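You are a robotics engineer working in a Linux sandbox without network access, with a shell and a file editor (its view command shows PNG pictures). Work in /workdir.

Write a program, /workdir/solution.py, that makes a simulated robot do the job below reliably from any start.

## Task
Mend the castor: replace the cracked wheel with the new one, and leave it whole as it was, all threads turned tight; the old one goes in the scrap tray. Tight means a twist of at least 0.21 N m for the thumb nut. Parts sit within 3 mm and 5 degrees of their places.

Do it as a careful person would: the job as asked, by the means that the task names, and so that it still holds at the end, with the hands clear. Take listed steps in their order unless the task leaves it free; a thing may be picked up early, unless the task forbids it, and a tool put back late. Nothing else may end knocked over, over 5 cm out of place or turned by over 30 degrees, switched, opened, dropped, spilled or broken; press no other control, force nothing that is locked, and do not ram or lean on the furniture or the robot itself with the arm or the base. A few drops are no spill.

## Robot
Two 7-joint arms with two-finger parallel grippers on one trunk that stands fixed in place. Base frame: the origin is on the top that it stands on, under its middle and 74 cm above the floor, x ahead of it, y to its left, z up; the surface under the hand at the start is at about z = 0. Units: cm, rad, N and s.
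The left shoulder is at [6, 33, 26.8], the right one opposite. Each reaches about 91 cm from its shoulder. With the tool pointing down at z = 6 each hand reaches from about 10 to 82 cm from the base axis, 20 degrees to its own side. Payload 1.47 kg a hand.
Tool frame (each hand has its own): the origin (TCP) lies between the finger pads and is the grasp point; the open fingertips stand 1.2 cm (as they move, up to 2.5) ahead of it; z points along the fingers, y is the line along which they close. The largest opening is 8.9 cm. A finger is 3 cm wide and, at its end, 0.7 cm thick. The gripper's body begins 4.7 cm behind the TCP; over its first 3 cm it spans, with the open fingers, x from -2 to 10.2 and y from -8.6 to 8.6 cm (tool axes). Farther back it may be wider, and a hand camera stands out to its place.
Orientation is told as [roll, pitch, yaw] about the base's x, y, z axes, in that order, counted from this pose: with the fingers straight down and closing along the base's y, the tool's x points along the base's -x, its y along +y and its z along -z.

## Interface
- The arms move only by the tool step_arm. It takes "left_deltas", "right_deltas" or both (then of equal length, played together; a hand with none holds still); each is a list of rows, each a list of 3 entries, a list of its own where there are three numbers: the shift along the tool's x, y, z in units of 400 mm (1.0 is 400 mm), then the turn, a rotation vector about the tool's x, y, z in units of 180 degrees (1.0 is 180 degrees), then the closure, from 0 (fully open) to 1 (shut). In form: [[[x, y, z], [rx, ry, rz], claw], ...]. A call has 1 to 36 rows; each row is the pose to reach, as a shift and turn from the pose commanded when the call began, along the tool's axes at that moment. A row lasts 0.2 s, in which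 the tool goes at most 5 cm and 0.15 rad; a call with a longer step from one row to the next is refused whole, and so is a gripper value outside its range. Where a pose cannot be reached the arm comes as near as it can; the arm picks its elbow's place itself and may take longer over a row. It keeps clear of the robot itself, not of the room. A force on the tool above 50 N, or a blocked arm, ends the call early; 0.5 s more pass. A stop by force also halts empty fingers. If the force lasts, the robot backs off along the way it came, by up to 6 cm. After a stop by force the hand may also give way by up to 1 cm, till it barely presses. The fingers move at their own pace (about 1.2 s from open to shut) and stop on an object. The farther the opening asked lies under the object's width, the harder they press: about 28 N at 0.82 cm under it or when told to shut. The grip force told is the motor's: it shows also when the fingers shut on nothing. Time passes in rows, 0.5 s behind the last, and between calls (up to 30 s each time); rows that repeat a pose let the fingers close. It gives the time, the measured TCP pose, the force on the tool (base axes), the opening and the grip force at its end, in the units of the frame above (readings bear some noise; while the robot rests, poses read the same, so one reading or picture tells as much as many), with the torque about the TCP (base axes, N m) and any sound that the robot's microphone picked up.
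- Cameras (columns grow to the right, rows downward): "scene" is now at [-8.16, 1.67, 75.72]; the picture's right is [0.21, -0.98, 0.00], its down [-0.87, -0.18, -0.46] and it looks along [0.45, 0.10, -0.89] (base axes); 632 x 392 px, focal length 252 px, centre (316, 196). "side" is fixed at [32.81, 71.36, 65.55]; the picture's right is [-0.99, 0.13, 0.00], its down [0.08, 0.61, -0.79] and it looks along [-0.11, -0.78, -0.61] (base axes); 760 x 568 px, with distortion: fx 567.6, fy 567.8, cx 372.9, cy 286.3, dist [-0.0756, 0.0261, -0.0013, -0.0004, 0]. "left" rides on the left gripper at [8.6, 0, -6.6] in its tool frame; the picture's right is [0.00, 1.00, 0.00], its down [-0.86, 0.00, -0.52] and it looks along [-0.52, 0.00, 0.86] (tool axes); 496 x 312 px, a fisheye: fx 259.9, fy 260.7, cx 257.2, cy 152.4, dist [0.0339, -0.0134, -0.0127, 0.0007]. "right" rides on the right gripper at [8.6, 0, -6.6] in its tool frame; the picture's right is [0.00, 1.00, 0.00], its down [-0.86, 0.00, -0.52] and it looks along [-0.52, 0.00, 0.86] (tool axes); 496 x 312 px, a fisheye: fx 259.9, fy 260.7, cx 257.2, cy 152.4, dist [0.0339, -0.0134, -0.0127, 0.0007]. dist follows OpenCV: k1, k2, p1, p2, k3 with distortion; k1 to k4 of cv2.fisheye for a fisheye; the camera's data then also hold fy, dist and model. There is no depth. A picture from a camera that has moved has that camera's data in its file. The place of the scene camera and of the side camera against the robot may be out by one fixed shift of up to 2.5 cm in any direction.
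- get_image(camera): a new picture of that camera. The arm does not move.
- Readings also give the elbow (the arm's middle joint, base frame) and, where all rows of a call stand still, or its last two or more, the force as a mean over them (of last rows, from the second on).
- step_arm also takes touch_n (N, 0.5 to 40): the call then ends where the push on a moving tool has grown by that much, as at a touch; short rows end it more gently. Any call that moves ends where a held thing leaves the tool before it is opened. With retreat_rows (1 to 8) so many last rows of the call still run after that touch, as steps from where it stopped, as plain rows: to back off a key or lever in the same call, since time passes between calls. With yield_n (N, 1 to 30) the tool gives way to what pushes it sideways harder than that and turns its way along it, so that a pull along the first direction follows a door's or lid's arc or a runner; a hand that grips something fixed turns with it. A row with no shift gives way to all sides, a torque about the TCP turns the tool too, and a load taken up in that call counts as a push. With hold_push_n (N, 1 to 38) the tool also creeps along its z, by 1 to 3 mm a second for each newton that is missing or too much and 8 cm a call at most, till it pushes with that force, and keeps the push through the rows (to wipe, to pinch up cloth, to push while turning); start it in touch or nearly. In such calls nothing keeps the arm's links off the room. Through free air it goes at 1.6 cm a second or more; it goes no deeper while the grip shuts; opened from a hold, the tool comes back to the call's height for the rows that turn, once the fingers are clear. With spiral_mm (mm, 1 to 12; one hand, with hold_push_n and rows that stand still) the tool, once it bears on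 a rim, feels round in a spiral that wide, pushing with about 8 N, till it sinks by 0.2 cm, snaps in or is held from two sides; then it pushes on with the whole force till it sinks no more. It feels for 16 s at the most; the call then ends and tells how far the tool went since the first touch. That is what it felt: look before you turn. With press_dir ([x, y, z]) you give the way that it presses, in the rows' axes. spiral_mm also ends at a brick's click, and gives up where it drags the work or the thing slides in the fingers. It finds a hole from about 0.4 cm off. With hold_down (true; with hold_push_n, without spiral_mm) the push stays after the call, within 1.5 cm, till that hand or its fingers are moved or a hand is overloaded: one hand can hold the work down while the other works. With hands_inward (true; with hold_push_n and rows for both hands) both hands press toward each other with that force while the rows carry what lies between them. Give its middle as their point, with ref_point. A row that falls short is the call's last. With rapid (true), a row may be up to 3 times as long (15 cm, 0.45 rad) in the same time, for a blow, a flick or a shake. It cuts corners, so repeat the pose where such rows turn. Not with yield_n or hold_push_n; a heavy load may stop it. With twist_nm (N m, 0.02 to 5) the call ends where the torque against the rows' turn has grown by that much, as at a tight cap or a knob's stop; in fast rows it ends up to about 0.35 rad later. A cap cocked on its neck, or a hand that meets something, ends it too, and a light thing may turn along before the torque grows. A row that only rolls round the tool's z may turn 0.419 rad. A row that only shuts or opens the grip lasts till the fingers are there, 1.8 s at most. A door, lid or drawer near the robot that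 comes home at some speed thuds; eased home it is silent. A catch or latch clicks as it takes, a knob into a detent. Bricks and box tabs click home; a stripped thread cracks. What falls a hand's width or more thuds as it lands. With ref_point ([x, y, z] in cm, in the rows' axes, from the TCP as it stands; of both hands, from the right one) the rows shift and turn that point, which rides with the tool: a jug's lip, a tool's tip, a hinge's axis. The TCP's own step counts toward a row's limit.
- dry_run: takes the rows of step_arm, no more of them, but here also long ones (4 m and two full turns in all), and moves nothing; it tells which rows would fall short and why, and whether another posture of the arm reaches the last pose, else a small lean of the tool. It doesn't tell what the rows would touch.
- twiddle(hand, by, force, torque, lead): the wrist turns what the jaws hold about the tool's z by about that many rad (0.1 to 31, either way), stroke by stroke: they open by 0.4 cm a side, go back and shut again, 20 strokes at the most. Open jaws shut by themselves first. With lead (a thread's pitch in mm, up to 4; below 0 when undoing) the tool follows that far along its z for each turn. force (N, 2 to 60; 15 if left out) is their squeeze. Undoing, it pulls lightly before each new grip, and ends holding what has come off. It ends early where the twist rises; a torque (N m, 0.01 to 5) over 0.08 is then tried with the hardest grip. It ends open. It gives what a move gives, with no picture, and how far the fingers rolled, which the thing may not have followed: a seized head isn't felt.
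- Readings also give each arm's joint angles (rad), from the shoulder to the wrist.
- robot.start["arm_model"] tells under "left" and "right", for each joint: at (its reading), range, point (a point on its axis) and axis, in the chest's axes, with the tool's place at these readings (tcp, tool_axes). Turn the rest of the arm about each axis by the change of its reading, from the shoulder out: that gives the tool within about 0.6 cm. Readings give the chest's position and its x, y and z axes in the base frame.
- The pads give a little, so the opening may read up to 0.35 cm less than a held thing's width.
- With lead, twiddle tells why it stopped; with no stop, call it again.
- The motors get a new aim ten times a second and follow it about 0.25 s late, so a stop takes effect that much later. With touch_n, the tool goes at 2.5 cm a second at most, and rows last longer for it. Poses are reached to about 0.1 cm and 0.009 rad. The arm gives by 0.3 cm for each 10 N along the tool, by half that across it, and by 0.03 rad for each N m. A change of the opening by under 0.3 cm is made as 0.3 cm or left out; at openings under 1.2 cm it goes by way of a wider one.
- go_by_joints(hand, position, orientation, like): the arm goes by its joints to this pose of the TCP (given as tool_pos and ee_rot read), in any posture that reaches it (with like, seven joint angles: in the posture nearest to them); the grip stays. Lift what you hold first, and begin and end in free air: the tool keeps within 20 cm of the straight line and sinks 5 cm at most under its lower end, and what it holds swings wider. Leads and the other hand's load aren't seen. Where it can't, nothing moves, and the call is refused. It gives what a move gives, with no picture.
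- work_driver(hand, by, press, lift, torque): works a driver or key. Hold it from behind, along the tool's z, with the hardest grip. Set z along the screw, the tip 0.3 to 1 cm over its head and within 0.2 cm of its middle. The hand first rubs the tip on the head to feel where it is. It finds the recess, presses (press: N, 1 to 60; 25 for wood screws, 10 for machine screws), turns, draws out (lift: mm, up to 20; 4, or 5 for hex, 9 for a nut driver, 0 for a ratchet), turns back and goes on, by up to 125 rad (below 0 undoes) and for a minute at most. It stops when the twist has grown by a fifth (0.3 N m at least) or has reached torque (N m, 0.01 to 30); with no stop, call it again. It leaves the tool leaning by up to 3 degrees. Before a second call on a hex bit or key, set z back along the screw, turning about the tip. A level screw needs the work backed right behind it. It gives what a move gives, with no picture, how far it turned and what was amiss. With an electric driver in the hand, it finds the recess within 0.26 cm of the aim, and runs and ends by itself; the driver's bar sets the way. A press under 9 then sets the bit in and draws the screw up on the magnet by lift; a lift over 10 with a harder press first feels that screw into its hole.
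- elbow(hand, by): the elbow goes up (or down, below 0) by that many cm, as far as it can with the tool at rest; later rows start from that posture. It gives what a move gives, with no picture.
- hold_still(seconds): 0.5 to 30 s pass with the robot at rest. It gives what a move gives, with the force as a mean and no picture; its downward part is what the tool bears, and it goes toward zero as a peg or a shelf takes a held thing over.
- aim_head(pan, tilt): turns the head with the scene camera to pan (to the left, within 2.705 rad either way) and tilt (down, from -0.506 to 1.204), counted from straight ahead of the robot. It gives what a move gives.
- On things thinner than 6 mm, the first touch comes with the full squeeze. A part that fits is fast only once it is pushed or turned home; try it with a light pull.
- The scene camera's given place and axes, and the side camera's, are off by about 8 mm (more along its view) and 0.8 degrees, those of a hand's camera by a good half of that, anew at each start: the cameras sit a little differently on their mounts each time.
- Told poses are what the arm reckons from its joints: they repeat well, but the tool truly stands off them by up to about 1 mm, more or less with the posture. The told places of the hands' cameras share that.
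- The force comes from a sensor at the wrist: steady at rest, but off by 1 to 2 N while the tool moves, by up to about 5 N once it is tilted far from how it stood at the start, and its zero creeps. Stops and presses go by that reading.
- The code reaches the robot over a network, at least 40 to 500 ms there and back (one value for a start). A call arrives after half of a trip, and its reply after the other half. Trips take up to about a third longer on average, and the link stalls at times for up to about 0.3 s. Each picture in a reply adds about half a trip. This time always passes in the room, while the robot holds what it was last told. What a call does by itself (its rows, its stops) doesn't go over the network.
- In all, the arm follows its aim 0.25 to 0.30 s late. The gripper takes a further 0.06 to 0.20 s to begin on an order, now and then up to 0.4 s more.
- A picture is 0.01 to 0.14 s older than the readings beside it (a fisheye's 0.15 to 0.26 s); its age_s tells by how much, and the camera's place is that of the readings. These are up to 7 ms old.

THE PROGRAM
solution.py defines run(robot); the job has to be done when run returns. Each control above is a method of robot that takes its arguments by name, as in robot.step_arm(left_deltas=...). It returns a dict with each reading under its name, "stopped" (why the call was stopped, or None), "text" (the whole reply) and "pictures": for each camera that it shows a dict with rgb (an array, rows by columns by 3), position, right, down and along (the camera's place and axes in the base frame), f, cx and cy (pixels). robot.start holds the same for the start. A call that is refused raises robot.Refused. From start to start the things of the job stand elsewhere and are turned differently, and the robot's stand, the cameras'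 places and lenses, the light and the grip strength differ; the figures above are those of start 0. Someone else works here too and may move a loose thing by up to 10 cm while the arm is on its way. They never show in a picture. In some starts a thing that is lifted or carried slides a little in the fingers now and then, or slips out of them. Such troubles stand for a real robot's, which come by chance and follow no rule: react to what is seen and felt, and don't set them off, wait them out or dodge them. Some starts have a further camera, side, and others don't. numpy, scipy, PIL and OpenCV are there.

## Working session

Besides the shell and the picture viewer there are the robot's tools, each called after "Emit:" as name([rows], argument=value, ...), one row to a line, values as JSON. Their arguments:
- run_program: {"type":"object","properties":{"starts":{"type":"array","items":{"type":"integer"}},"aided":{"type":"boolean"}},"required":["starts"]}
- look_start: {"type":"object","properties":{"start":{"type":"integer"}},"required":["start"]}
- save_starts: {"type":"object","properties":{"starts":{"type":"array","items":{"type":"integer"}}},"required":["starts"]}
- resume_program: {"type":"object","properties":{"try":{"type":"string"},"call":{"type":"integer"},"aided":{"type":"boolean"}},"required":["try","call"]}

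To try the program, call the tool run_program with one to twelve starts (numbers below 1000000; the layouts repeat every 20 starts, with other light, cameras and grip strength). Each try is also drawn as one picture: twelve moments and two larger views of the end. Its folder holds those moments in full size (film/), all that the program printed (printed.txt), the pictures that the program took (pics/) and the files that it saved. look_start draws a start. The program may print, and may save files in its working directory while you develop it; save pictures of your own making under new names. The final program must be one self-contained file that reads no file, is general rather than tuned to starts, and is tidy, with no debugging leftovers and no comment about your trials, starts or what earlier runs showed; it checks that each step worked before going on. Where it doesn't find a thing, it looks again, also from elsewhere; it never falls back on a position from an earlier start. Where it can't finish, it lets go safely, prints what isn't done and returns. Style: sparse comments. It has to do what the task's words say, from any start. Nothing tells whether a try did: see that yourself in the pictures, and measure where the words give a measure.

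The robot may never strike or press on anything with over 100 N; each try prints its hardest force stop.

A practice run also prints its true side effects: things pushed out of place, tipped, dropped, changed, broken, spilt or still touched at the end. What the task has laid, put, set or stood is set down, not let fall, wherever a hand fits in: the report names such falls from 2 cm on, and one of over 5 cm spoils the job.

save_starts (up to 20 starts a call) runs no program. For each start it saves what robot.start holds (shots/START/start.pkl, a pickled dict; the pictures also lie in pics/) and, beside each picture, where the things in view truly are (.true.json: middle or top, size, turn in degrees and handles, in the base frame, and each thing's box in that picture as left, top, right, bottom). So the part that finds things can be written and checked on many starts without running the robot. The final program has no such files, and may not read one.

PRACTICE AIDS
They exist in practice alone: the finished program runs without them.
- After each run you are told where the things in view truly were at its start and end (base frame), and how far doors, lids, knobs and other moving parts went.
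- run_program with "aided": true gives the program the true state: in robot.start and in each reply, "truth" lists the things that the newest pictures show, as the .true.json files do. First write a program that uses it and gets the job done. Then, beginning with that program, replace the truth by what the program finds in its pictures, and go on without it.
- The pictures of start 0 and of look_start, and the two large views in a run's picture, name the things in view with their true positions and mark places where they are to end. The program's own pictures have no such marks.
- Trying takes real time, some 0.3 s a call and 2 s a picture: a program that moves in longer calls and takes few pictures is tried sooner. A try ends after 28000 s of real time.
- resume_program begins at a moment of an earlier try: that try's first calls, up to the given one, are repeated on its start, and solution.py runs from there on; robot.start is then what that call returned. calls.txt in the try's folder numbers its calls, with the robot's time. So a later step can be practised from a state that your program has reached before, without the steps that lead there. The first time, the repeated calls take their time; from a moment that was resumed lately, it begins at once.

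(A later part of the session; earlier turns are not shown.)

```bash
cd /workdir/dev; cat motion.py
```

```text
class Trouble(Exception):
    """A step did not work."""


class Astray(Trouble):
    """A part has left the fingers, or is not where it should be."""


def wrap(angle):
    return (angle + np.pi) % (2 * np.pi) - np.pi


def unit(vector):
    return vector / (np.linalg.norm(vector) + 1e-12)


def at(place, z, yaw, tilt=0.0):
    """A pose of the TCP."""
    return np.array([place[0], place[1], z, yaw, tilt], float)


def spokes(count):
    angles = np.arange(count) * 2 * np.pi / count
    return np.stack([np.cos(angles), np.sin(angles)], -1)


def lifted(xy, z):
    return np.concatenate([xy, np.full(xy.shape[:-1] + (1,), float(z))], -1)


def attitude(yaw, tilt=0.0):
    """Tool axes; a positive tilt lifts the camera's side of the hand."""
    ahead = np.r_[heading(yaw), 0]
    return np.stack([np.cos(tilt) * ahead + np.sin(tilt) * UP, np.cross(ahead, UP),
                     np.sin(tilt) * ahead - np.cos(tilt) * UP], -1)


def bearing(pos):
    return np.arctan2(pos[1] - SHOULDER[1], pos[0] - SHOULDER[0])


def heading(yaw):
    """The way from the TCP to the camera's side."""
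    return -np.array([np.cos(yaw), np.sin(yaw)])


def easy_yaw(pos):
    """The yaw with the wrist in the middle of its range and the camera on the far side."""
    return wrap(bearing(pos) + np.pi)


def within_reach(pose):
    wrist = pose[:3] - 24 * attitude(*pose[3:])[:, 2]
    return np.linalg.norm(wrist[:2] - SHOULDER) < (68.5 if pose[4] == 0 else 67)


def tip_reach(gap):
    """How far the fingertips stand ahead of the TCP at this opening."""
    return float(np.interp(gap, [0, 1.8, 3.07, 4.41, 5.8, 7.08, 8.87], [2.46, 2.53, 2.49, 2.36, 2.13, 1.85, 1.23]))


def hand_points(pose, gap):
    """Points on the outside of the fingers, the hand and the wrist; all but the fingers' are set a little low."""
    tip, half = tip_reach(gap), gap / 2
    fingers = [(x, side * (half + y), z) for x in (-1.5, 0, 1.5) for side in (-1, 1)
               for y, z in ((0, tip), (0.7, tip), (1.4, -1.2))]
    body = [(x, y, -4.7) for x in (-2, 2) for y in np.linspace(-1, 1, 7) * min(5.2 + half, 8.6)]
    body += [(x, y, z) for x, z in ((-5.7, -8.3), (-5.7, -14), (5.5, -9), (9, -4.7), (10.8, -7.5)) for y in (-2, 2)]
    rot = attitude(*pose[3:])
    inward = (rot.T @ np.r_[SHOULDER - pose[:2], 0])[:2]
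    wrist = np.vstack([4.2 * spokes(6), 8 * (inward / np.linalg.norm(inward) + spokes(10))])
    body = np.vstack([body, lifted(wrist, -19), lifted(wrist, -29)])
    return pose[:3] + np.vstack([fingers @ rot.T, body @ rot.T - 0.5 * UP])


def grip_pose(part, place, floor, yaw, tilt=0.0):
    """The pose that has a standing part between the fingertips."""
    z = floor + part.grip + tip_reach(part.width) * (np.cos(tilt) - 1) + 1.5 * abs(np.sin(tilt))
    return at(place - 0.95 * tilt * heading(yaw), z, yaw, tilt)


def backed(pose, by):
    """The pose this far back along the fingers."""
    return pose - np.r_[by * attitude(*pose[3:])[:, 2], 0, 0]


def raised(pose, by):
    return pose + [0, 0, by, 0, 0]


def forward(model, joints, chest):
    """TCP place and tool axes of an arm at these joint angles."""
    turn, shift = np.eye(3), np.zeros(3)
    for point, axis, zero, angle in zip(model['point'], model['axis'], model['at'], joints):
        step = Rotation.from_rotvec(np.array(axis) / np.linalg.norm(axis) * (angle - zero)).as_matrix()
        shift = shift + turn @ (point - step @ point)
        turn = turn @ step
    return turn @ model['tcp'] + shift + chest, turn @ np.array(model['tool_axes']).T


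class Arm:
    """The left arm, moved in base coordinates."""

    def __init__(self, robot):
        self.robot, self.last = robot, robot.start
        self.claw, self.holding, self.held_gap, self.idle_force = 0.0, None, 0.0, 0.0

    pos = property(lambda self: np.array(self.last['left_tool_pos'], float))
    rot = property(lambda self: Rotation.from_euler('xyz', self.last['left_ee_rot']).as_matrix() @ DOWN)
    yaw = property(lambda self: float(np.arctan2(-self.rot[0, 1], self.rot[1, 1])))
    tilt = property(lambda self: float(np.arctan2(self.rot[2, 0], -self.rot[2, 2])))
    pose = property(lambda self: np.r_[self.pos, self.yaw, self.tilt])
    gap = property(lambda self: self.last['left_finger_gap'])
    span = property(lambda self: max(self.gap, (1 - self.claw) * FULL_GAP))
    force = property(lambda self: np.array(self.last['left_contact_force'], float))
    twist = property(lambda self: self.last['left_moment'][2])
    wrist = property(lambda self: self.last['left_joint angles'][6])
    askew = property(lambda self: abs(self.tilt) < 0.1 and abs(self.last['left_joint angles'][4]) > 1.1)
    stopped = property(lambda self: bool(self.last['stopped']))

    def heard(self, sound):
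        return any(line.startswith('heard') and sound in line for line in self.last['text'].split('\n'))

    def row(self, shift=(0, 0, 0), turn=(0, 0, 0)):
        return [[float(v) / 40 for v in shift], [float(v) / np.pi for v in turn], float(self.claw)]

    def play(self, rows, **options):
        self.last = self.robot.step_arm(left_deltas=rows, **options)
        if self.holding and (self.gap < 0.6 * self.held_gap or 'left the tool' in (self.last['stopped'] or '')):
            part, self.holding = self.holding, None
            raise Astray(f'the {part.name} left the fingers')

    def unwound(self, pose):
        """The same pose, with the yaw that the wrist gets to without passing its stop."""
        swing = wrap(bearing(pose) - bearing(self.pos))
        wrist = wrap(self.wrist + pose[3] - self.yaw - swing)
        return at(pose, pose[2], self.yaw + wrist - self.wrist + swing, pose[4])

    def steps(self, way, step):
        """Evenly timed poses from here along a way."""
        way = np.vstack([self.pose, way])
        legs = np.diff(way, axis=0)
        time = np.maximum(np.linalg.norm(legs[:, :3], axis=1) / step, np.linalg.norm(legs[:, 3:], axis=1) / 0.135)
        time = np.r_[0, np.cumsum(time + 1e-6)]
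        ticks = np.linspace(0, time[-1], int(np.ceil(time[-1])) + 1)[1:]
        return np.stack([np.interp(ticks, time, column) for column in way.T], -1)

    def rows(self, poses):
        back = self.rot.T
        return [self.row(back @ (pose[:3] - self.pos), Rotation.from_matrix(back @ attitude(*pose[3:])).as_rotvec())
                for pose in poses]

    def follow(self, way, step=3.0, rest=0, touch=None):
        """Moves through poses; returns True if it ended at a touch."""
        poses = self.steps(way, step)
        while len(poses):
            count = min(33, int(np.sum(np.abs(poses[:, 3:] - poses[0, 3:]).sum(1) < 2.85)))
            rows, goal, poses = self.rows(poses[:count]), poses[count - 1], poses[count:]
            self.play(rows + rows[-1:] * (0 if len(poses) else rest), **({'touch_n': touch} if touch else {}))
            if self.stopped:
                if touch and 'as was asked' in self.last['stopped']:
                    return True
                raise Trouble(self.last['stopped'])
            if 'out of reach' in self.last['text'] and np.linalg.norm(goal[:3] - self.pos) > 0.4:
                raise Trouble('a pose is out of reach')
        return False

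    def go(self, pose, **options):
        return self.follow([self.unwound(pose)], **options)

    def height(self, z, **options):
        """Moves straight up or down."""
        return self.go(at(self.pos, z, self.yaw, self.tilt), **options)

    def settle(self, pose, within=0.035):
        for _ in range(4):
            if np.linalg.norm((pose[:3] - self.pos) * [1, 1, 0.5]) < within:
                return
            self.go(pose, step=1.0)

    def straighten(self):
        """At home, brings the elbow and the wrist back into the upright plane through the shoulder."""
        self.last = self.robot.go_by_joints(hand='left', position=self.pos.tolist(), orientation=self.last['left_ee_rot'],
                                            like=HOME_JOINTS)
        if self.stopped:
            raise Trouble(self.last['stopped'])

    def roll_rows(self, angle, advance=0.0, step=0.41):
        count = int(max(1, np.ceil(abs(angle) / step)))
        return [self.row((0, 0, advance * k / count), (0, 0, angle * k / count)) for k in range(1, count + 1)]

    def nudge(self, shift=(0, 0, 0), turn=0.0):
        """A small step in base axes from the commanded pose, with the force read at rest."""
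        self.play([self.row(self.rot.T @ shift, (0, 0, turn))] * 3)

    def set_gap(self, gap):
        self.claw = float(np.clip(1 - gap / FULL_GAP, 0, 1))

    def open(self, gap):
        self.holding = None
        self.set_gap(gap)
        self.play([self.row()])

    def shut(self, part=None, any_way=False):
        """Shuts the fingers; tells whether they hold the part, by its usual width or any way round."""
        self.claw, self.idle_force = 1.0, self.force[2]
        self.play([self.row()])
        fits = part and (abs(self.gap - part.width) < 0.3 or any_way and 0.9 < self.gap < part.width + 0.9)
        self.holding, self.held_gap = part if fits else None, self.gap
        return self.holding is not None

    def reaches(self, way):
        poses = self.steps(way, 4.0)
        poses = poses[np.linspace(0, len(poses) - 1, min(len(poses), 36)).astype(int)]
        return self.robot.dry_run(left_deltas=self.rows(poses))['text'].startswith('every row')

    def view(self):
        return View(self.robot.get_image(camera='left')['pictures']['left'], self.pos, self.rot, self.gap)


def park_right(robot):
    """Stands the right arm upright over its foot, out of the left arm's way and off the wall."""
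    axes = Rotation.from_euler('xyz', robot.start['right_ee_rot']).as_matrix() @ DOWN
    robot.step_arm(right_deltas=[[(axes.T @ UP * k / 10).tolist(), [0.0, 0.0, 0.0], 0.0] for k in (1, 2, 3)])
    joints = [0.15, -0.25, 0.0, 0.55, 0.0, 1.3, -2.9]
    pos, rot = forward(robot.start['arm_model']['right'], joints, np.array(robot.start['chest position']))
    reply = robot.go_by_joints(hand='right', position=pos.tolist(), like=joints,
                               orientation=Rotation.from_matrix(rot @ DOWN).as_euler('xyz').tolist())
    if reply['stopped']:
        raise Trouble(reply['stopped'])
    return reply
```

```bash
cd /workdir/dev; cat vision.py
```

```text
# Tones are log(red/green), log(blue/green) and log(green), less those of the table.
def ramp(value, low, high):
    return np.clip((value - low) / (high - low), 0, 1)


def red(tones):
    return ramp(tones[..., 0], 0.18, 0.45) * ramp(tones[..., 1], -0.5, -0.3)


def redness(tones):
    return np.exp(tones[..., 2]) * (np.exp(tones[..., 0]) - 1)


def yellow(tones):
    return ramp(tones[..., 1], -0.3, -0.6) * ramp(tones[..., 0], 0.8, 0.55)


def black(tones):
    return ramp(tones[..., 2] - 2 * np.minimum(tones[..., 1], 0.2), -0.5, -0.8) * ramp(np.abs(tones[..., 0]), 0.25, 0.15)


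def pale(tones):
    return ramp(tones[..., 1], 0.06, 0.12) * ramp(tones[..., 1], 0.4, 0.3) * ramp(tones[..., 2], -0.6, -0.3)


def bare(tones):
    return (ramp(np.abs(tones[..., 0]), 0.13, 0.08) * ramp(tones[..., 1], 0.12, 0.08)
            * ramp(tones[..., 1], -0.35, -0.25) * ramp(tones[..., 2], -1.1, -0.85))


def whitish(tones):
    shade = tones[..., 2] - cv2.blur(tones[..., 2], (61, 61))
    return np.clip(tones[..., 1], -0.05, 0.22) * ramp(tones[..., 1], 0.42, 0.3) * ramp(shade, -0.45, -0.15) / 0.16


def light(tones):
    return tones[..., 2]


def edgy(tones):
    return ramp(np.hypot(*np.gradient(tones[..., 2])), 0.02, 0.07)


def seam(tones):
    soft = cv2.GaussianBlur(tones, (0, 0), 1.0)
    return ramp(3 * np.hypot(*np.gradient(soft[..., 1])) + np.hypot(*np.gradient(soft[..., 2])), 0.025, 0.05)


def blue(tones):
    return ramp(tones[..., 1], 0.35, 0.55)


def grid(centre, half, step):
    line = np.arange(-round(half / step), round(half / step) + 1) * step
    return np.stack(np.meshgrid(centre[0] + line, centre[1] + line, indexing='ij'), -1)


class View:
    """A picture of the hand camera, with the fingers blanked out."""

    def __init__(self, picture, pos, rot, gap):
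        self.picture, self.layers = picture, {}
        self.origin = np.array(picture['position'], float)
        self.axes = np.array([picture['right'], picture['down'], picture['along']], float)
        logs = np.log(cv2.GaussianBlur(picture['rgb'].astype(np.float32), (0, 0), 0.8) + 4)
        self.tones = np.dstack([logs[..., 0] - logs[..., 1], logs[..., 2] - logs[..., 1], logs[..., 1]])
        rows, columns = np.indices(logs.shape[:2])
        self.clear = (np.hypot(columns - picture['cx'], rows - picture['cy']) < 1.0 * picture['f']).astype(np.float32)
        tip = tip_reach(gap) + 0.7
        for side in (-1, 1):
            corners = np.array([(x, side * (gap / 2 + y), z) for x in (-2.0, 2.2)
                                for y, z in ((-0.6, tip), (1.6, tip), (-0.6, -3.5), (5.5, -3.5))])
            outline = self.pixels(pos + corners @ rot.T, np.zeros(6))
            cv2.fillConvexPoly(self.clear, cv2.convexHull(outline.astype(np.int32)), 0)

    def pixels(self, points, mount):
        local = ((points - self.origin) @ self.axes.T - mount[:3]) @ Rotation.from_rotvec(mount[3:]).as_matrix()
        across = np.hypot(local[..., 0], local[..., 1]) + 1e-9
        angle = np.minimum(np.arctan2(across, local[..., 2]), 1.3)
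        bent = angle * np.polyval([*self.picture['dist'][::-1], 1], angle ** 2) / across
        return (local[..., :2] * bent[..., None] * [self.picture['f'], self.picture['fy']]
                + [self.picture['cx'], self.picture['cy']])


class Eye:
    """Finds things in views. It learns the table's colour and how the camera sits on the hand."""

    def __init__(self, views):
        self.mount = np.zeros(6)
        tones = np.concatenate([view.tones[view.clear > 0][::7] for view in views])
        self.table = np.median(tones, 0)
        for _ in range(8):
            self.table = np.median(tones[np.hypot(*(tones - self.table)[:, :2].T) < 0.07], 0)

    def sample(self, view, colour, points):
        """A colour's strength at these points, and where they can be seen."""
        if colour not in view.layers:
            view.layers[colour] = colour(view.tones - self.table).astype(np.float32)
        where = view.pixels(points, self.mount).astype(np.float32)
        return (cv2.remap(view.layers[colour], where, None, cv2.INTER_LINEAR),
                cv2.remap(view.clear, where, None, cv2.INTER_LINEAR) > 0.99)

    def plan(self, views, colour, cells, z):
        """A colour seen from above on the plane at height z; steep rays count most."""
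        total, weight = np.zeros((2,) + cells.shape[:2], np.float32)
        for view in views:
            values, seen = self.sample(view, colour, lifted(cells, z))
            slope = np.linalg.norm(cells - view.origin[:2], axis=-1) / (view.origin[2] - z)
            share = seen / (1 + slope ** 2) ** 4
            total, weight = total + share * values, weight + share
        return (total / np.maximum(weight, 1e-9)).astype(np.float32), (weight > 0).astype(np.float32)

    def rings(self, views, cells):
        """Gives a function for the mean of a colour on a ring round each cell."""
        step = cells[1, 0, 0] - cells[0, 0, 0]

        def ring(colour, z, inner, outer):
            values, seen = self.plan(views, colour, cells, z)
            radius = np.linalg.norm(grid((0, 0), outer + step, step), axis=-1)
            kernel = ramp(radius, outer + step / 2, outer - step / 2) * ramp(radius, inner - step / 2, inner + step / 2)
            kernel = (kernel / kernel.sum()).astype(np.float32)
            total, share = (cv2.filter2D(v, -1, kernel, borderType=cv2.BORDER_CONSTANT) for v in (values, seen))
            return total / np.maximum(share, 0.7)
        return ring

    def find(self, views, look, centre, half, step, floor=0.0, allowed=lambda cells: True):
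        """The best place within a square for a look that stands at this height, and its score from 0 to 1."""
        cells = grid(centre, half + 7, step)
        score = look(self.rings(views, cells), floor) * (np.abs(cells - centre).max(-1) <= half) * allowed(cells)
        best = cells[np.unravel_index(score.argmax(), score.shape)]
        weight = np.maximum(score - 0.8 * score.max(), 0) * (np.linalg.norm(cells - best, axis=-1) < 1.5) + 1e-12
        return (cells * weight[..., None]).sum((0, 1)) / weight.sum(), float(score.max())

    def find_tray(self, views, centre, half, empty=True):
        """The tray's middle, its turn and a score, from its rim and, while it is empty, its plain floor."""
        step = 0.4
        cells = grid(centre, half + 14, step)
        ring, edges = self.rings(views, cells), self.plan(views, edgy, cells, TRAY_HEIGHT)[0]
        likely = np.abs(cells - centre).max(-1) <= half
        if empty:
            likely = (likely * ramp(ring(pale, 0.4, 0, 5.5), 0.35, 0.6) * ramp(ring(edgy, 0.4, 0, 5), 0.2, 0.08)
                      * ramp(ring(bare, 0, 12, 14), 0.25, 0.45))
        best = (np.array(centre, float), 0.0, 0.0)
        for turn in np.radians(np.arange(0, 180, 3)):
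            outline = ramp(np.abs(outside(grid((0, 0), 12, step), turn, TRAY) + 0.15), 0.6, 0.2)
            score = cv2.filter2D(edges, -1, (outline / outline.sum()).astype(np.float32)) * likely
            if score.max() > best[2]:
                best = (cells[np.unravel_index(score.argmax(), score.shape)], turn, float(score.max()))
        return best

    def find_pose(self, views, part, place):
        """Where a small part lies on the table and which way its top points, from the edges of its faces, and a score."""
        step, profile, axes = 0.06, *SHAPES[part]
        patch, spots, centre = grid((0, 0), 3.4, step), grid(place, 1.2, step), np.r_[place, part.height / 2]
        scores = np.zeros((len(axes),) + spots.shape[:2])
        for view in views:
            ray, distance = unit(centre - view.origin), np.linalg.norm(centre - view.origin)
            frame = np.array([unit(np.cross(ray, UP)), np.cross(unit(np.cross(ray, UP)), ray), ray])
            image, seen = self.sample(view, light, centre + patch @ frame[:2])
            edges = edge_field(image, 0.025) * seen[..., None]
            edges -= cv2.GaussianBlur(edges, (0, 0), 3)
            for score, axis in zip(scores, axes):
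                across = unit(np.cross(axis, [0.6, 0.64, 0.48]))
                rings = np.array([radius * spokes(32) @ [across, np.cross(axis, across)] + z * axis for radius, z in profile])
                local = rings @ frame.T
                fit = cv2.matchTemplate(edges, sketch(local / (1 + local[..., 2:] / distance) / step), cv2.TM_CCORR)
                where = (lifted(spots, -rings[..., 2].min()) - centre) @ frame[1::-1].T / step + len(fit) // 2
                score += cv2.remap(fit, where.astype(np.float32), None, cv2.INTER_LINEAR) / len(views)
        best, *spot = np.unravel_index(scores.argmax(), scores.shape)
        return spots[tuple(spot)], axes[best], float(scores.max())

    def wheel_fits(self, views, centres, axes):
        """How well the red in the views fits a wheel at each of these middles, with its hub along these axes."""
        across = np.cross(axes, [0.6, 0.64, 0.48])
        across /= np.linalg.norm(across, axis=1, keepdims=True)
        circles = spokes(12) @ np.stack([across, np.cross(axes, across)], 1)
        fits = np.zeros(len(axes))
        for view in views:
            rays = view.origin - centres
            facing = (rays * axes).sum(1) / np.linalg.norm(rays, axis=1)
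            for side, rings in WHEEL_FACES.items():
                for radius, z, weight in rings:
                    values, seen = self.sample(view, red, (centres + z * axes)[:, None] + radius * circles)
                    fits += weight * ramp(side * facing, 0.1, 0.5) * ((values - 0.4) * seen).mean(1) / len(views)
        return fits

    def find_wheel(self, views, near):
        """The middle and the axis of a wheel that lies any way near a point, and a score."""
        random, best = np.random.default_rng(0), []
        for side in np.vstack([UP, -UP, lifted(spokes(5), 0)]):
            elite, spread = np.r_[near, 5 * side][None], 2.0
            for _ in range(12):
                trials = elite[random.integers(len(elite), size=400)] + random.normal(0, spread, (400, 6))
                trials[:, 3:] *= 5 / np.linalg.norm(trials[:, 3:], axis=1, keepdims=True)
                fits = self.wheel_fits(views, trials[:, :3], trials[:, 3:] / 5)
                elite, spread = trials[np.argsort(fits)[-12:]], 0.74 * spread
            best.append((elite.mean(0)[:3], unit(elite.mean(0)[3:]), float(fits.max())))
        return max(best, key=lambda fit: fit[2])

    def rim(self, view, centre, z):
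        """Pixels on the edge between a wheel's red rim and its tyre."""
        rays, radii = spokes(48), RIM + np.arange(-0.9, 0.9, 0.03)
        values, seen = self.sample(view, redness, lifted(centre + rays[:, None] * radii[:, None], z))
        fall = -np.gradient(cv2.GaussianBlur(values, (0, 0), 2, sigmaY=0.01), axis=1)
        good = seen.all(1) & (fall.max(1) > 0.35 * np.percentile(fall.max(1), 75))
        return view.pixels(lifted(centre + rays * radii[fall.argmax(1), None], z), self.mount)[good]

    def calibrate(self, views, axle):
        """Fits the camera's mount and the axle's place to the old wheel's rim, seen from all round."""
        z = WHEEL.seat + RIM_HEIGHT
        places = [self.find([view], castor_look, axle, 2.5, 0.15)[0] for view in views]
        edges = [self.rim(view, place, z) for view, place in zip(views, places)]
        circle = spokes(180)[np.arange(181) % 180]

        def misfit(values):
            errors = [values[:3] / 0.4, values[3:6] / 0.01, [(values[8] - RIM) / 0.05]]
            for view, pixels in zip(views, edges):
                line = view.pixels(lifted(values[6:8] + values[8] * circle, z), values[:6])
                nearest = np.linalg.norm(pixels[:, None] - line[:-1], axis=-1).argmin(1)
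                along, off = line[nearest + 1] - line[nearest], pixels - line[nearest]
                errors.append((along[:, 0] * off[:, 1] - along[:, 1] * off[:, 0]) / np.linalg.norm(along, axis=1))
            return np.concatenate(errors)
        fit = least_squares(misfit, np.r_[self.mount, np.mean(places, 0), RIM], loss='soft_l1', x_scale='jac')
        self.mount = fit.x[:6]
        return fit.x[6:8], float(np.median(np.abs(fit.fun)))


def turned(offsets, turn):
    return offsets @ np.array([[np.cos(turn), -np.sin(turn)], [np.sin(turn), np.cos(turn)]])


def outside(offsets, turn, box):
    """The distance outward from a turned box, given by two corners."""
    local = turned(offsets, turn)
    return np.maximum(box[0] - local, local - box[1]).max(-1)


def edge_field(image, faint):
    """Each pixel's edge direction as a vector at twice its angle, so that dark on light equals light on dark."""
    down, right = np.gradient(np.atleast_3d(image), axis=(0, 1))
    field = ((right + 1j * down) ** 2).sum(-1)
    field /= np.abs(field) + faint ** 2
    return np.dstack([field.real, field.imag]).astype(np.float32)


def sketch(rings, size=71):
    """The edge field of a turned solid, given by rings of points (row, column, depth) about its middle."""
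    image, faces = np.zeros((size, size), np.uint8), np.arange(1, len(rings))
    for face in faces if rings[0, :, 2].mean() > rings[-1, :, 2].mean() else faces[::-1]:
        corners = 16 * (rings[face - 1:face + 1, :, 1::-1].reshape(-1, 2) + size // 2)
        cv2.fillConvexPoly(image, cv2.convexHull(corners.astype(np.int32)), int(face), shift=4)
    return unit(edge_field(cv2.GaussianBlur((image[..., None] == faces).astype(np.float32), (0, 0), 1.0), 0.25))


def rests(slant):
    """The ways that a small part's top can point: up, down, level, and at a slant all round."""
    return np.vstack([UP, -UP, lifted(spokes(24), 0), lifted(spokes(24), slant) / np.hypot(1, slant)])


def wheel_look(ring, z, inner=2.0):
    z += RIM_HEIGHT
    return ring(red, z, inner, RIM - 0.1) * (1 - ring(red, z, RIM + 0.15, 4.9))


def castor_look(ring, z):
    return wheel_look(ring, z + WHEEL.seat, 2.9) * ramp(ring(yellow, z + NUT.seat + 1.2, 0, 2.2), 0.01, 0.08)


def guard_look(ring, z):
    return ring(black, z + 0.6, 0.8, 2.5) * (1 - ring(black, z + 0.6, 2.7, 3.6))


def nut_look(ring, z):
    return ring(yellow, z + 1.1, 0.5, 1.5) * (1 - ring(yellow, z + 1.1, 1.7, 2.8))


def cap_look(ring, z):
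    contrast = ring(whitish, z + 1.3, 0, 0.8) - ring(whitish, z + 1.3, 1.3, 2.3)
    return np.clip(contrast, 0, 1.2) * ramp(ring(light, z + 1.3, 0, 0.8) - ring(light, z + 1.3, 1.2, 1.9), -0.05, 0.12)


# Rings as (radius, height about the middle, weight of red on it), for the hub's side and the underside.
WHEEL_FACES = {1: ((0.85, 1.8, -0.3), (2.4, 0.4, 0.4), (3.65, 0.4, 0.7), (4.2, 0.5, -0.7)),
               -1: ((0.85, -1.8, 0.2), (2.4, -1.8, 0.4), (3.65, -1.8, 0.7), (4.2, -1.8, -0.7))}
# Profiles as (radius, height about the middle), from the underside up.
SHAPES = {CAP: (((0, -0.9), (BORE, -0.9), (0.9, -0.9), (0.9, 0.45), (0.45, 0.9), (0, 0.9)), rests(-1.0)),
          NUT: (((0, -0.8), (BORE, -0.8), (0.93, -0.8), (0.93, -0.2), (1.5, -0.2), (1.5, 0.8), (BORE, 0.8), (0, 0.8)), rests(0.95))}
```

```bash
cd /workdir/dev; cat bench.py
```

```text
class Bench:
    """A plan of the table: the castor, the tray and the loose parts; all else that isn't bare counts as tall."""

    def __init__(self, eye, views, axle, wheel, tray, tray_turn):
        self.axle, self.tray, self.tray_turn = axle, tray, tray_turn
        self.fitted, self.places = {OLD_WHEEL, GUARD, NUT, CAP}, {WHEEL: wheel}
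        near = grid(axle, 20, 0.5)
        plate = eye.plan(views, blue, near, PLATE_HEIGHT)[0]
        self.turn = max(np.radians(np.arange(0, 360, 2)), key=lambda turn: plate[outside(near - axle, turn, PLATE) < 0].sum())
        cells = self.cells = grid((35, 0), 70, 0.5)
        free = (eye.plan(views, bare, cells, 0)[0] > 0.6) & (eye.plan(views, seam, cells, 0)[0] < 0.5)
        free |= ((outside(cells - axle, self.turn, PLATE) < 2.5) | (np.linalg.norm(cells - wheel, axis=-1) < 7.5)
                 | (outside(cells - tray, tray_turn, TRAY) < 3.5))
        regions = label(free)[0]
        taken = binary_opening(regions != regions[tuple(np.round((axle - cells[0, 0]) / 0.5).astype(int))], np.ones((4, 4)))
        blobs = label(taken)[0]
        taken &= np.bincount(blobs.ravel())[blobs] > 120
        self.room = 0.5 * (distance_transform_edt(~taken) - distance_transform_edt(taken)) + 0.5

    def solids(self, points, but=None):
        """For each thing, how far outside its outline the points are, and the heights that it spans."""
        offsets, in_tray = points - self.axle, outside(points - self.tray, self.tray_turn, TRAY)
        radius = np.linalg.norm(offsets, axis=-1)
        yield np.full(radius.shape, -9.0), -99, 0.0
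        yield map_coordinates(self.room, np.moveaxis(points - self.cells[0, 0], -1, 0) / 0.5, order=1, mode='nearest'), 0, TALL
        yield in_tray, 0, TRAY_FLOOR
        yield np.abs(in_tray) - 0.2, 0, TRAY_HEIGHT
        yield outside(offsets, self.turn, PLATE), 0, PLATE_HEIGHT
        yield outside(offsets, self.turn, FORK), 0, FORK_HEIGHT
        yield radius - 2.6, 0, WHEEL.seat
        yield radius - 0.4, 0, STUD_TOP
        stands = [(part, radius, part.seat) for part in self.fitted]
        stands += [(part, np.linalg.norm(points - place, axis=-1), 0.0) for part, place in self.places.items()]
        for part, distance, floor in stands:
            if part is not but:
                yield distance - part.radius, floor, floor + min(part.height, TYRE_HEIGHT)
                yield distance - part.width / 2, floor, floor + part.height

    def surface(self, places, margin=0.0, but=None):
        """The height of the highest thing within a margin of each place."""
        return np.max([np.where(distance < margin, top, 0) for distance, _, top in self.solids(places, but)], 0)

    def hand_room(self, poses, gap, but=None):
        """How far sideways the hand stays from anything at its height, in all these poses."""
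        points = np.vstack([hand_points(pose, gap) for pose in poses])
        return min(np.where((low - 0.3 < points[:, 2]) & (points[:, 2] < top), distance, 99).min()
                   for distance, low, top in self.solids(points[:, :2], but))

    def profile(self, line, gap, held):
        """The least TCP heights along a line of poses that clear everything, without dips."""
        points = np.array([hand_points(pose, gap) for pose in line])
        if held:
            underside = np.vstack([[(0, 0)], held.radius * spokes(14), held.radius * spokes(7) / 2])
            points = np.hstack([points, [pose[:3] - grip_pose(held, np.zeros(2), 0, *pose[3:])[:3] + lifted(underside, 0)
                                         for pose in line]])
        margin = 1.4 if held else 2.0
        need = line[:, 2] + (self.surface(points[..., :2], margin, held) + margin - points[..., 2]).max(1)
        need = maximum_filter1d(need, 3, mode='nearest')
        return np.minimum(np.maximum.accumulate(need), np.maximum.accumulate(need[::-1])[::-1])

    def route(self, corners, gap, held=None):
        """A way through poses, ending at the last or at the lowest clear one over it. With a part held it keeps low."""
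        line = np.vstack([np.linspace(start, end, 3 + int(np.linalg.norm((end - start) * [0.8, 0.8, 0, 8, 8])))
                          for start, end in zip(corners, corners[1:])])
        need = self.profile(line, gap, held)
        line[:, 2] = need if held else np.maximum(need, line[:, 2])
        line[0, 2] = max(line[0, 2], corners[0][2])
        return np.vstack([line, raised(corners[-1], max(line[-1, 2] - corners[-1][2], 0))])

    def exposure(self, way, held):
        """Grows with a way's length, and much more where the part hangs high or over other things."""
        over = self.surface(way[1:, :2], held.radius, held) > 2
        return np.linalg.norm(np.diff(way[:, :3], axis=0), axis=1) @ (1 + (way[1:, 2] - held.grip) ** 2 / 25 + 8 * over)

    def carrying_routes(self, start, goal, held):
        """The straight way and ways round a corner, the least exposed first."""
        ways = [self.route([start, goal], held.width, held)]
        for end in (start, goal) if np.linalg.norm((goal - start)[:2]) > 10 else ():
            for corner in end[:2] + 16 * spokes(10):
                before, after = (np.linalg.norm(corner - pose[:2]) for pose in (start, goal))
                pose = np.r_[corner, (start[2:] * after + goal[2:] * before) / (before + after)]
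                if within_reach(pose) and corner[0] > 14 and np.linalg.norm(corner - SHOULDER) > 22:
                    ways.append(self.route([start, pose, goal], held.width, held))
        return sorted(ways, key=lambda way: self.exposure(way, held))

    def roomy_spots(self, part, near, count):
        """Places with room for the hand all round, the nearest first, and how crowded each still is."""
        cells = self.cells[::6, ::6].reshape(-1, 2)
        crowding = np.maximum(np.abs(np.linalg.norm(cells - SHOULDER, axis=-1) - 46) - 15, 0)
        crowding += np.maximum(20 - cells[:, 0], 0) + np.maximum(22 - np.linalg.norm(cells - SHOULDER * [1, -1], axis=-1), 0)
        for distance, _, top in self.solids(cells, part):
            crowding += (top > 0) * np.maximum((12 if top > 7 else part.radius + 6) - distance, 0)
        order = np.argsort(np.linalg.norm(cells - near, axis=-1) + 10 * crowding)[:count]
        return zip(cells[order], crowding[order])

    def free_spot(self, part, yaw):
        """A roomy place with a short, low way to it from the axle."""
        def cost(spot):
            way = self.route([at(self.axle, 0, yaw), at(spot[0], 0, yaw)], part.width, part)
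            return self.exposure(way, part) + 30 * spot[1]
        return min(self.roomy_spots(part, self.axle, 16), key=cost)[0]

    def likely(self, part, cells, floor, tried):
        """How well each cell will do for a fallen part whose underside is at this height."""
        low, high = self.surface(cells, -0.6, part), self.surface(cells, part.radius, part)
        weight = 1.0 * (low - 1.2 < floor) * (floor < np.where(high < TALL, high, low) + 1.6)
        wheels = [self.axle if wheel in self.fitted else self.places.get(wheel) for wheel in {WHEEL, OLD_WHEEL} - {part}]
        wheels = [place for place in wheels if place is not None]
        for place in [*tried, *(wheels if part.radius > 4 else ())]:
            weight *= np.linalg.norm(cells - place, axis=-1) > part.radius + 0.5
        if part is CAP and floor < 10:
            local = turned(cells - self.axle, self.turn)
            metal = np.linalg.norm(np.abs(local - PLATE.mean(0)) - BOLTS, axis=-1) < 1.3
            metal |= (outside(cells - self.axle, self.turn, FORK) < 0.3) & (np.linalg.norm(local, axis=-1) > 5)
            for place in wheels:
                metal |= np.linalg.norm(cells - place, axis=-1) < 1.6
            weight *= 1 - 0.6 * metal
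        return weight
```

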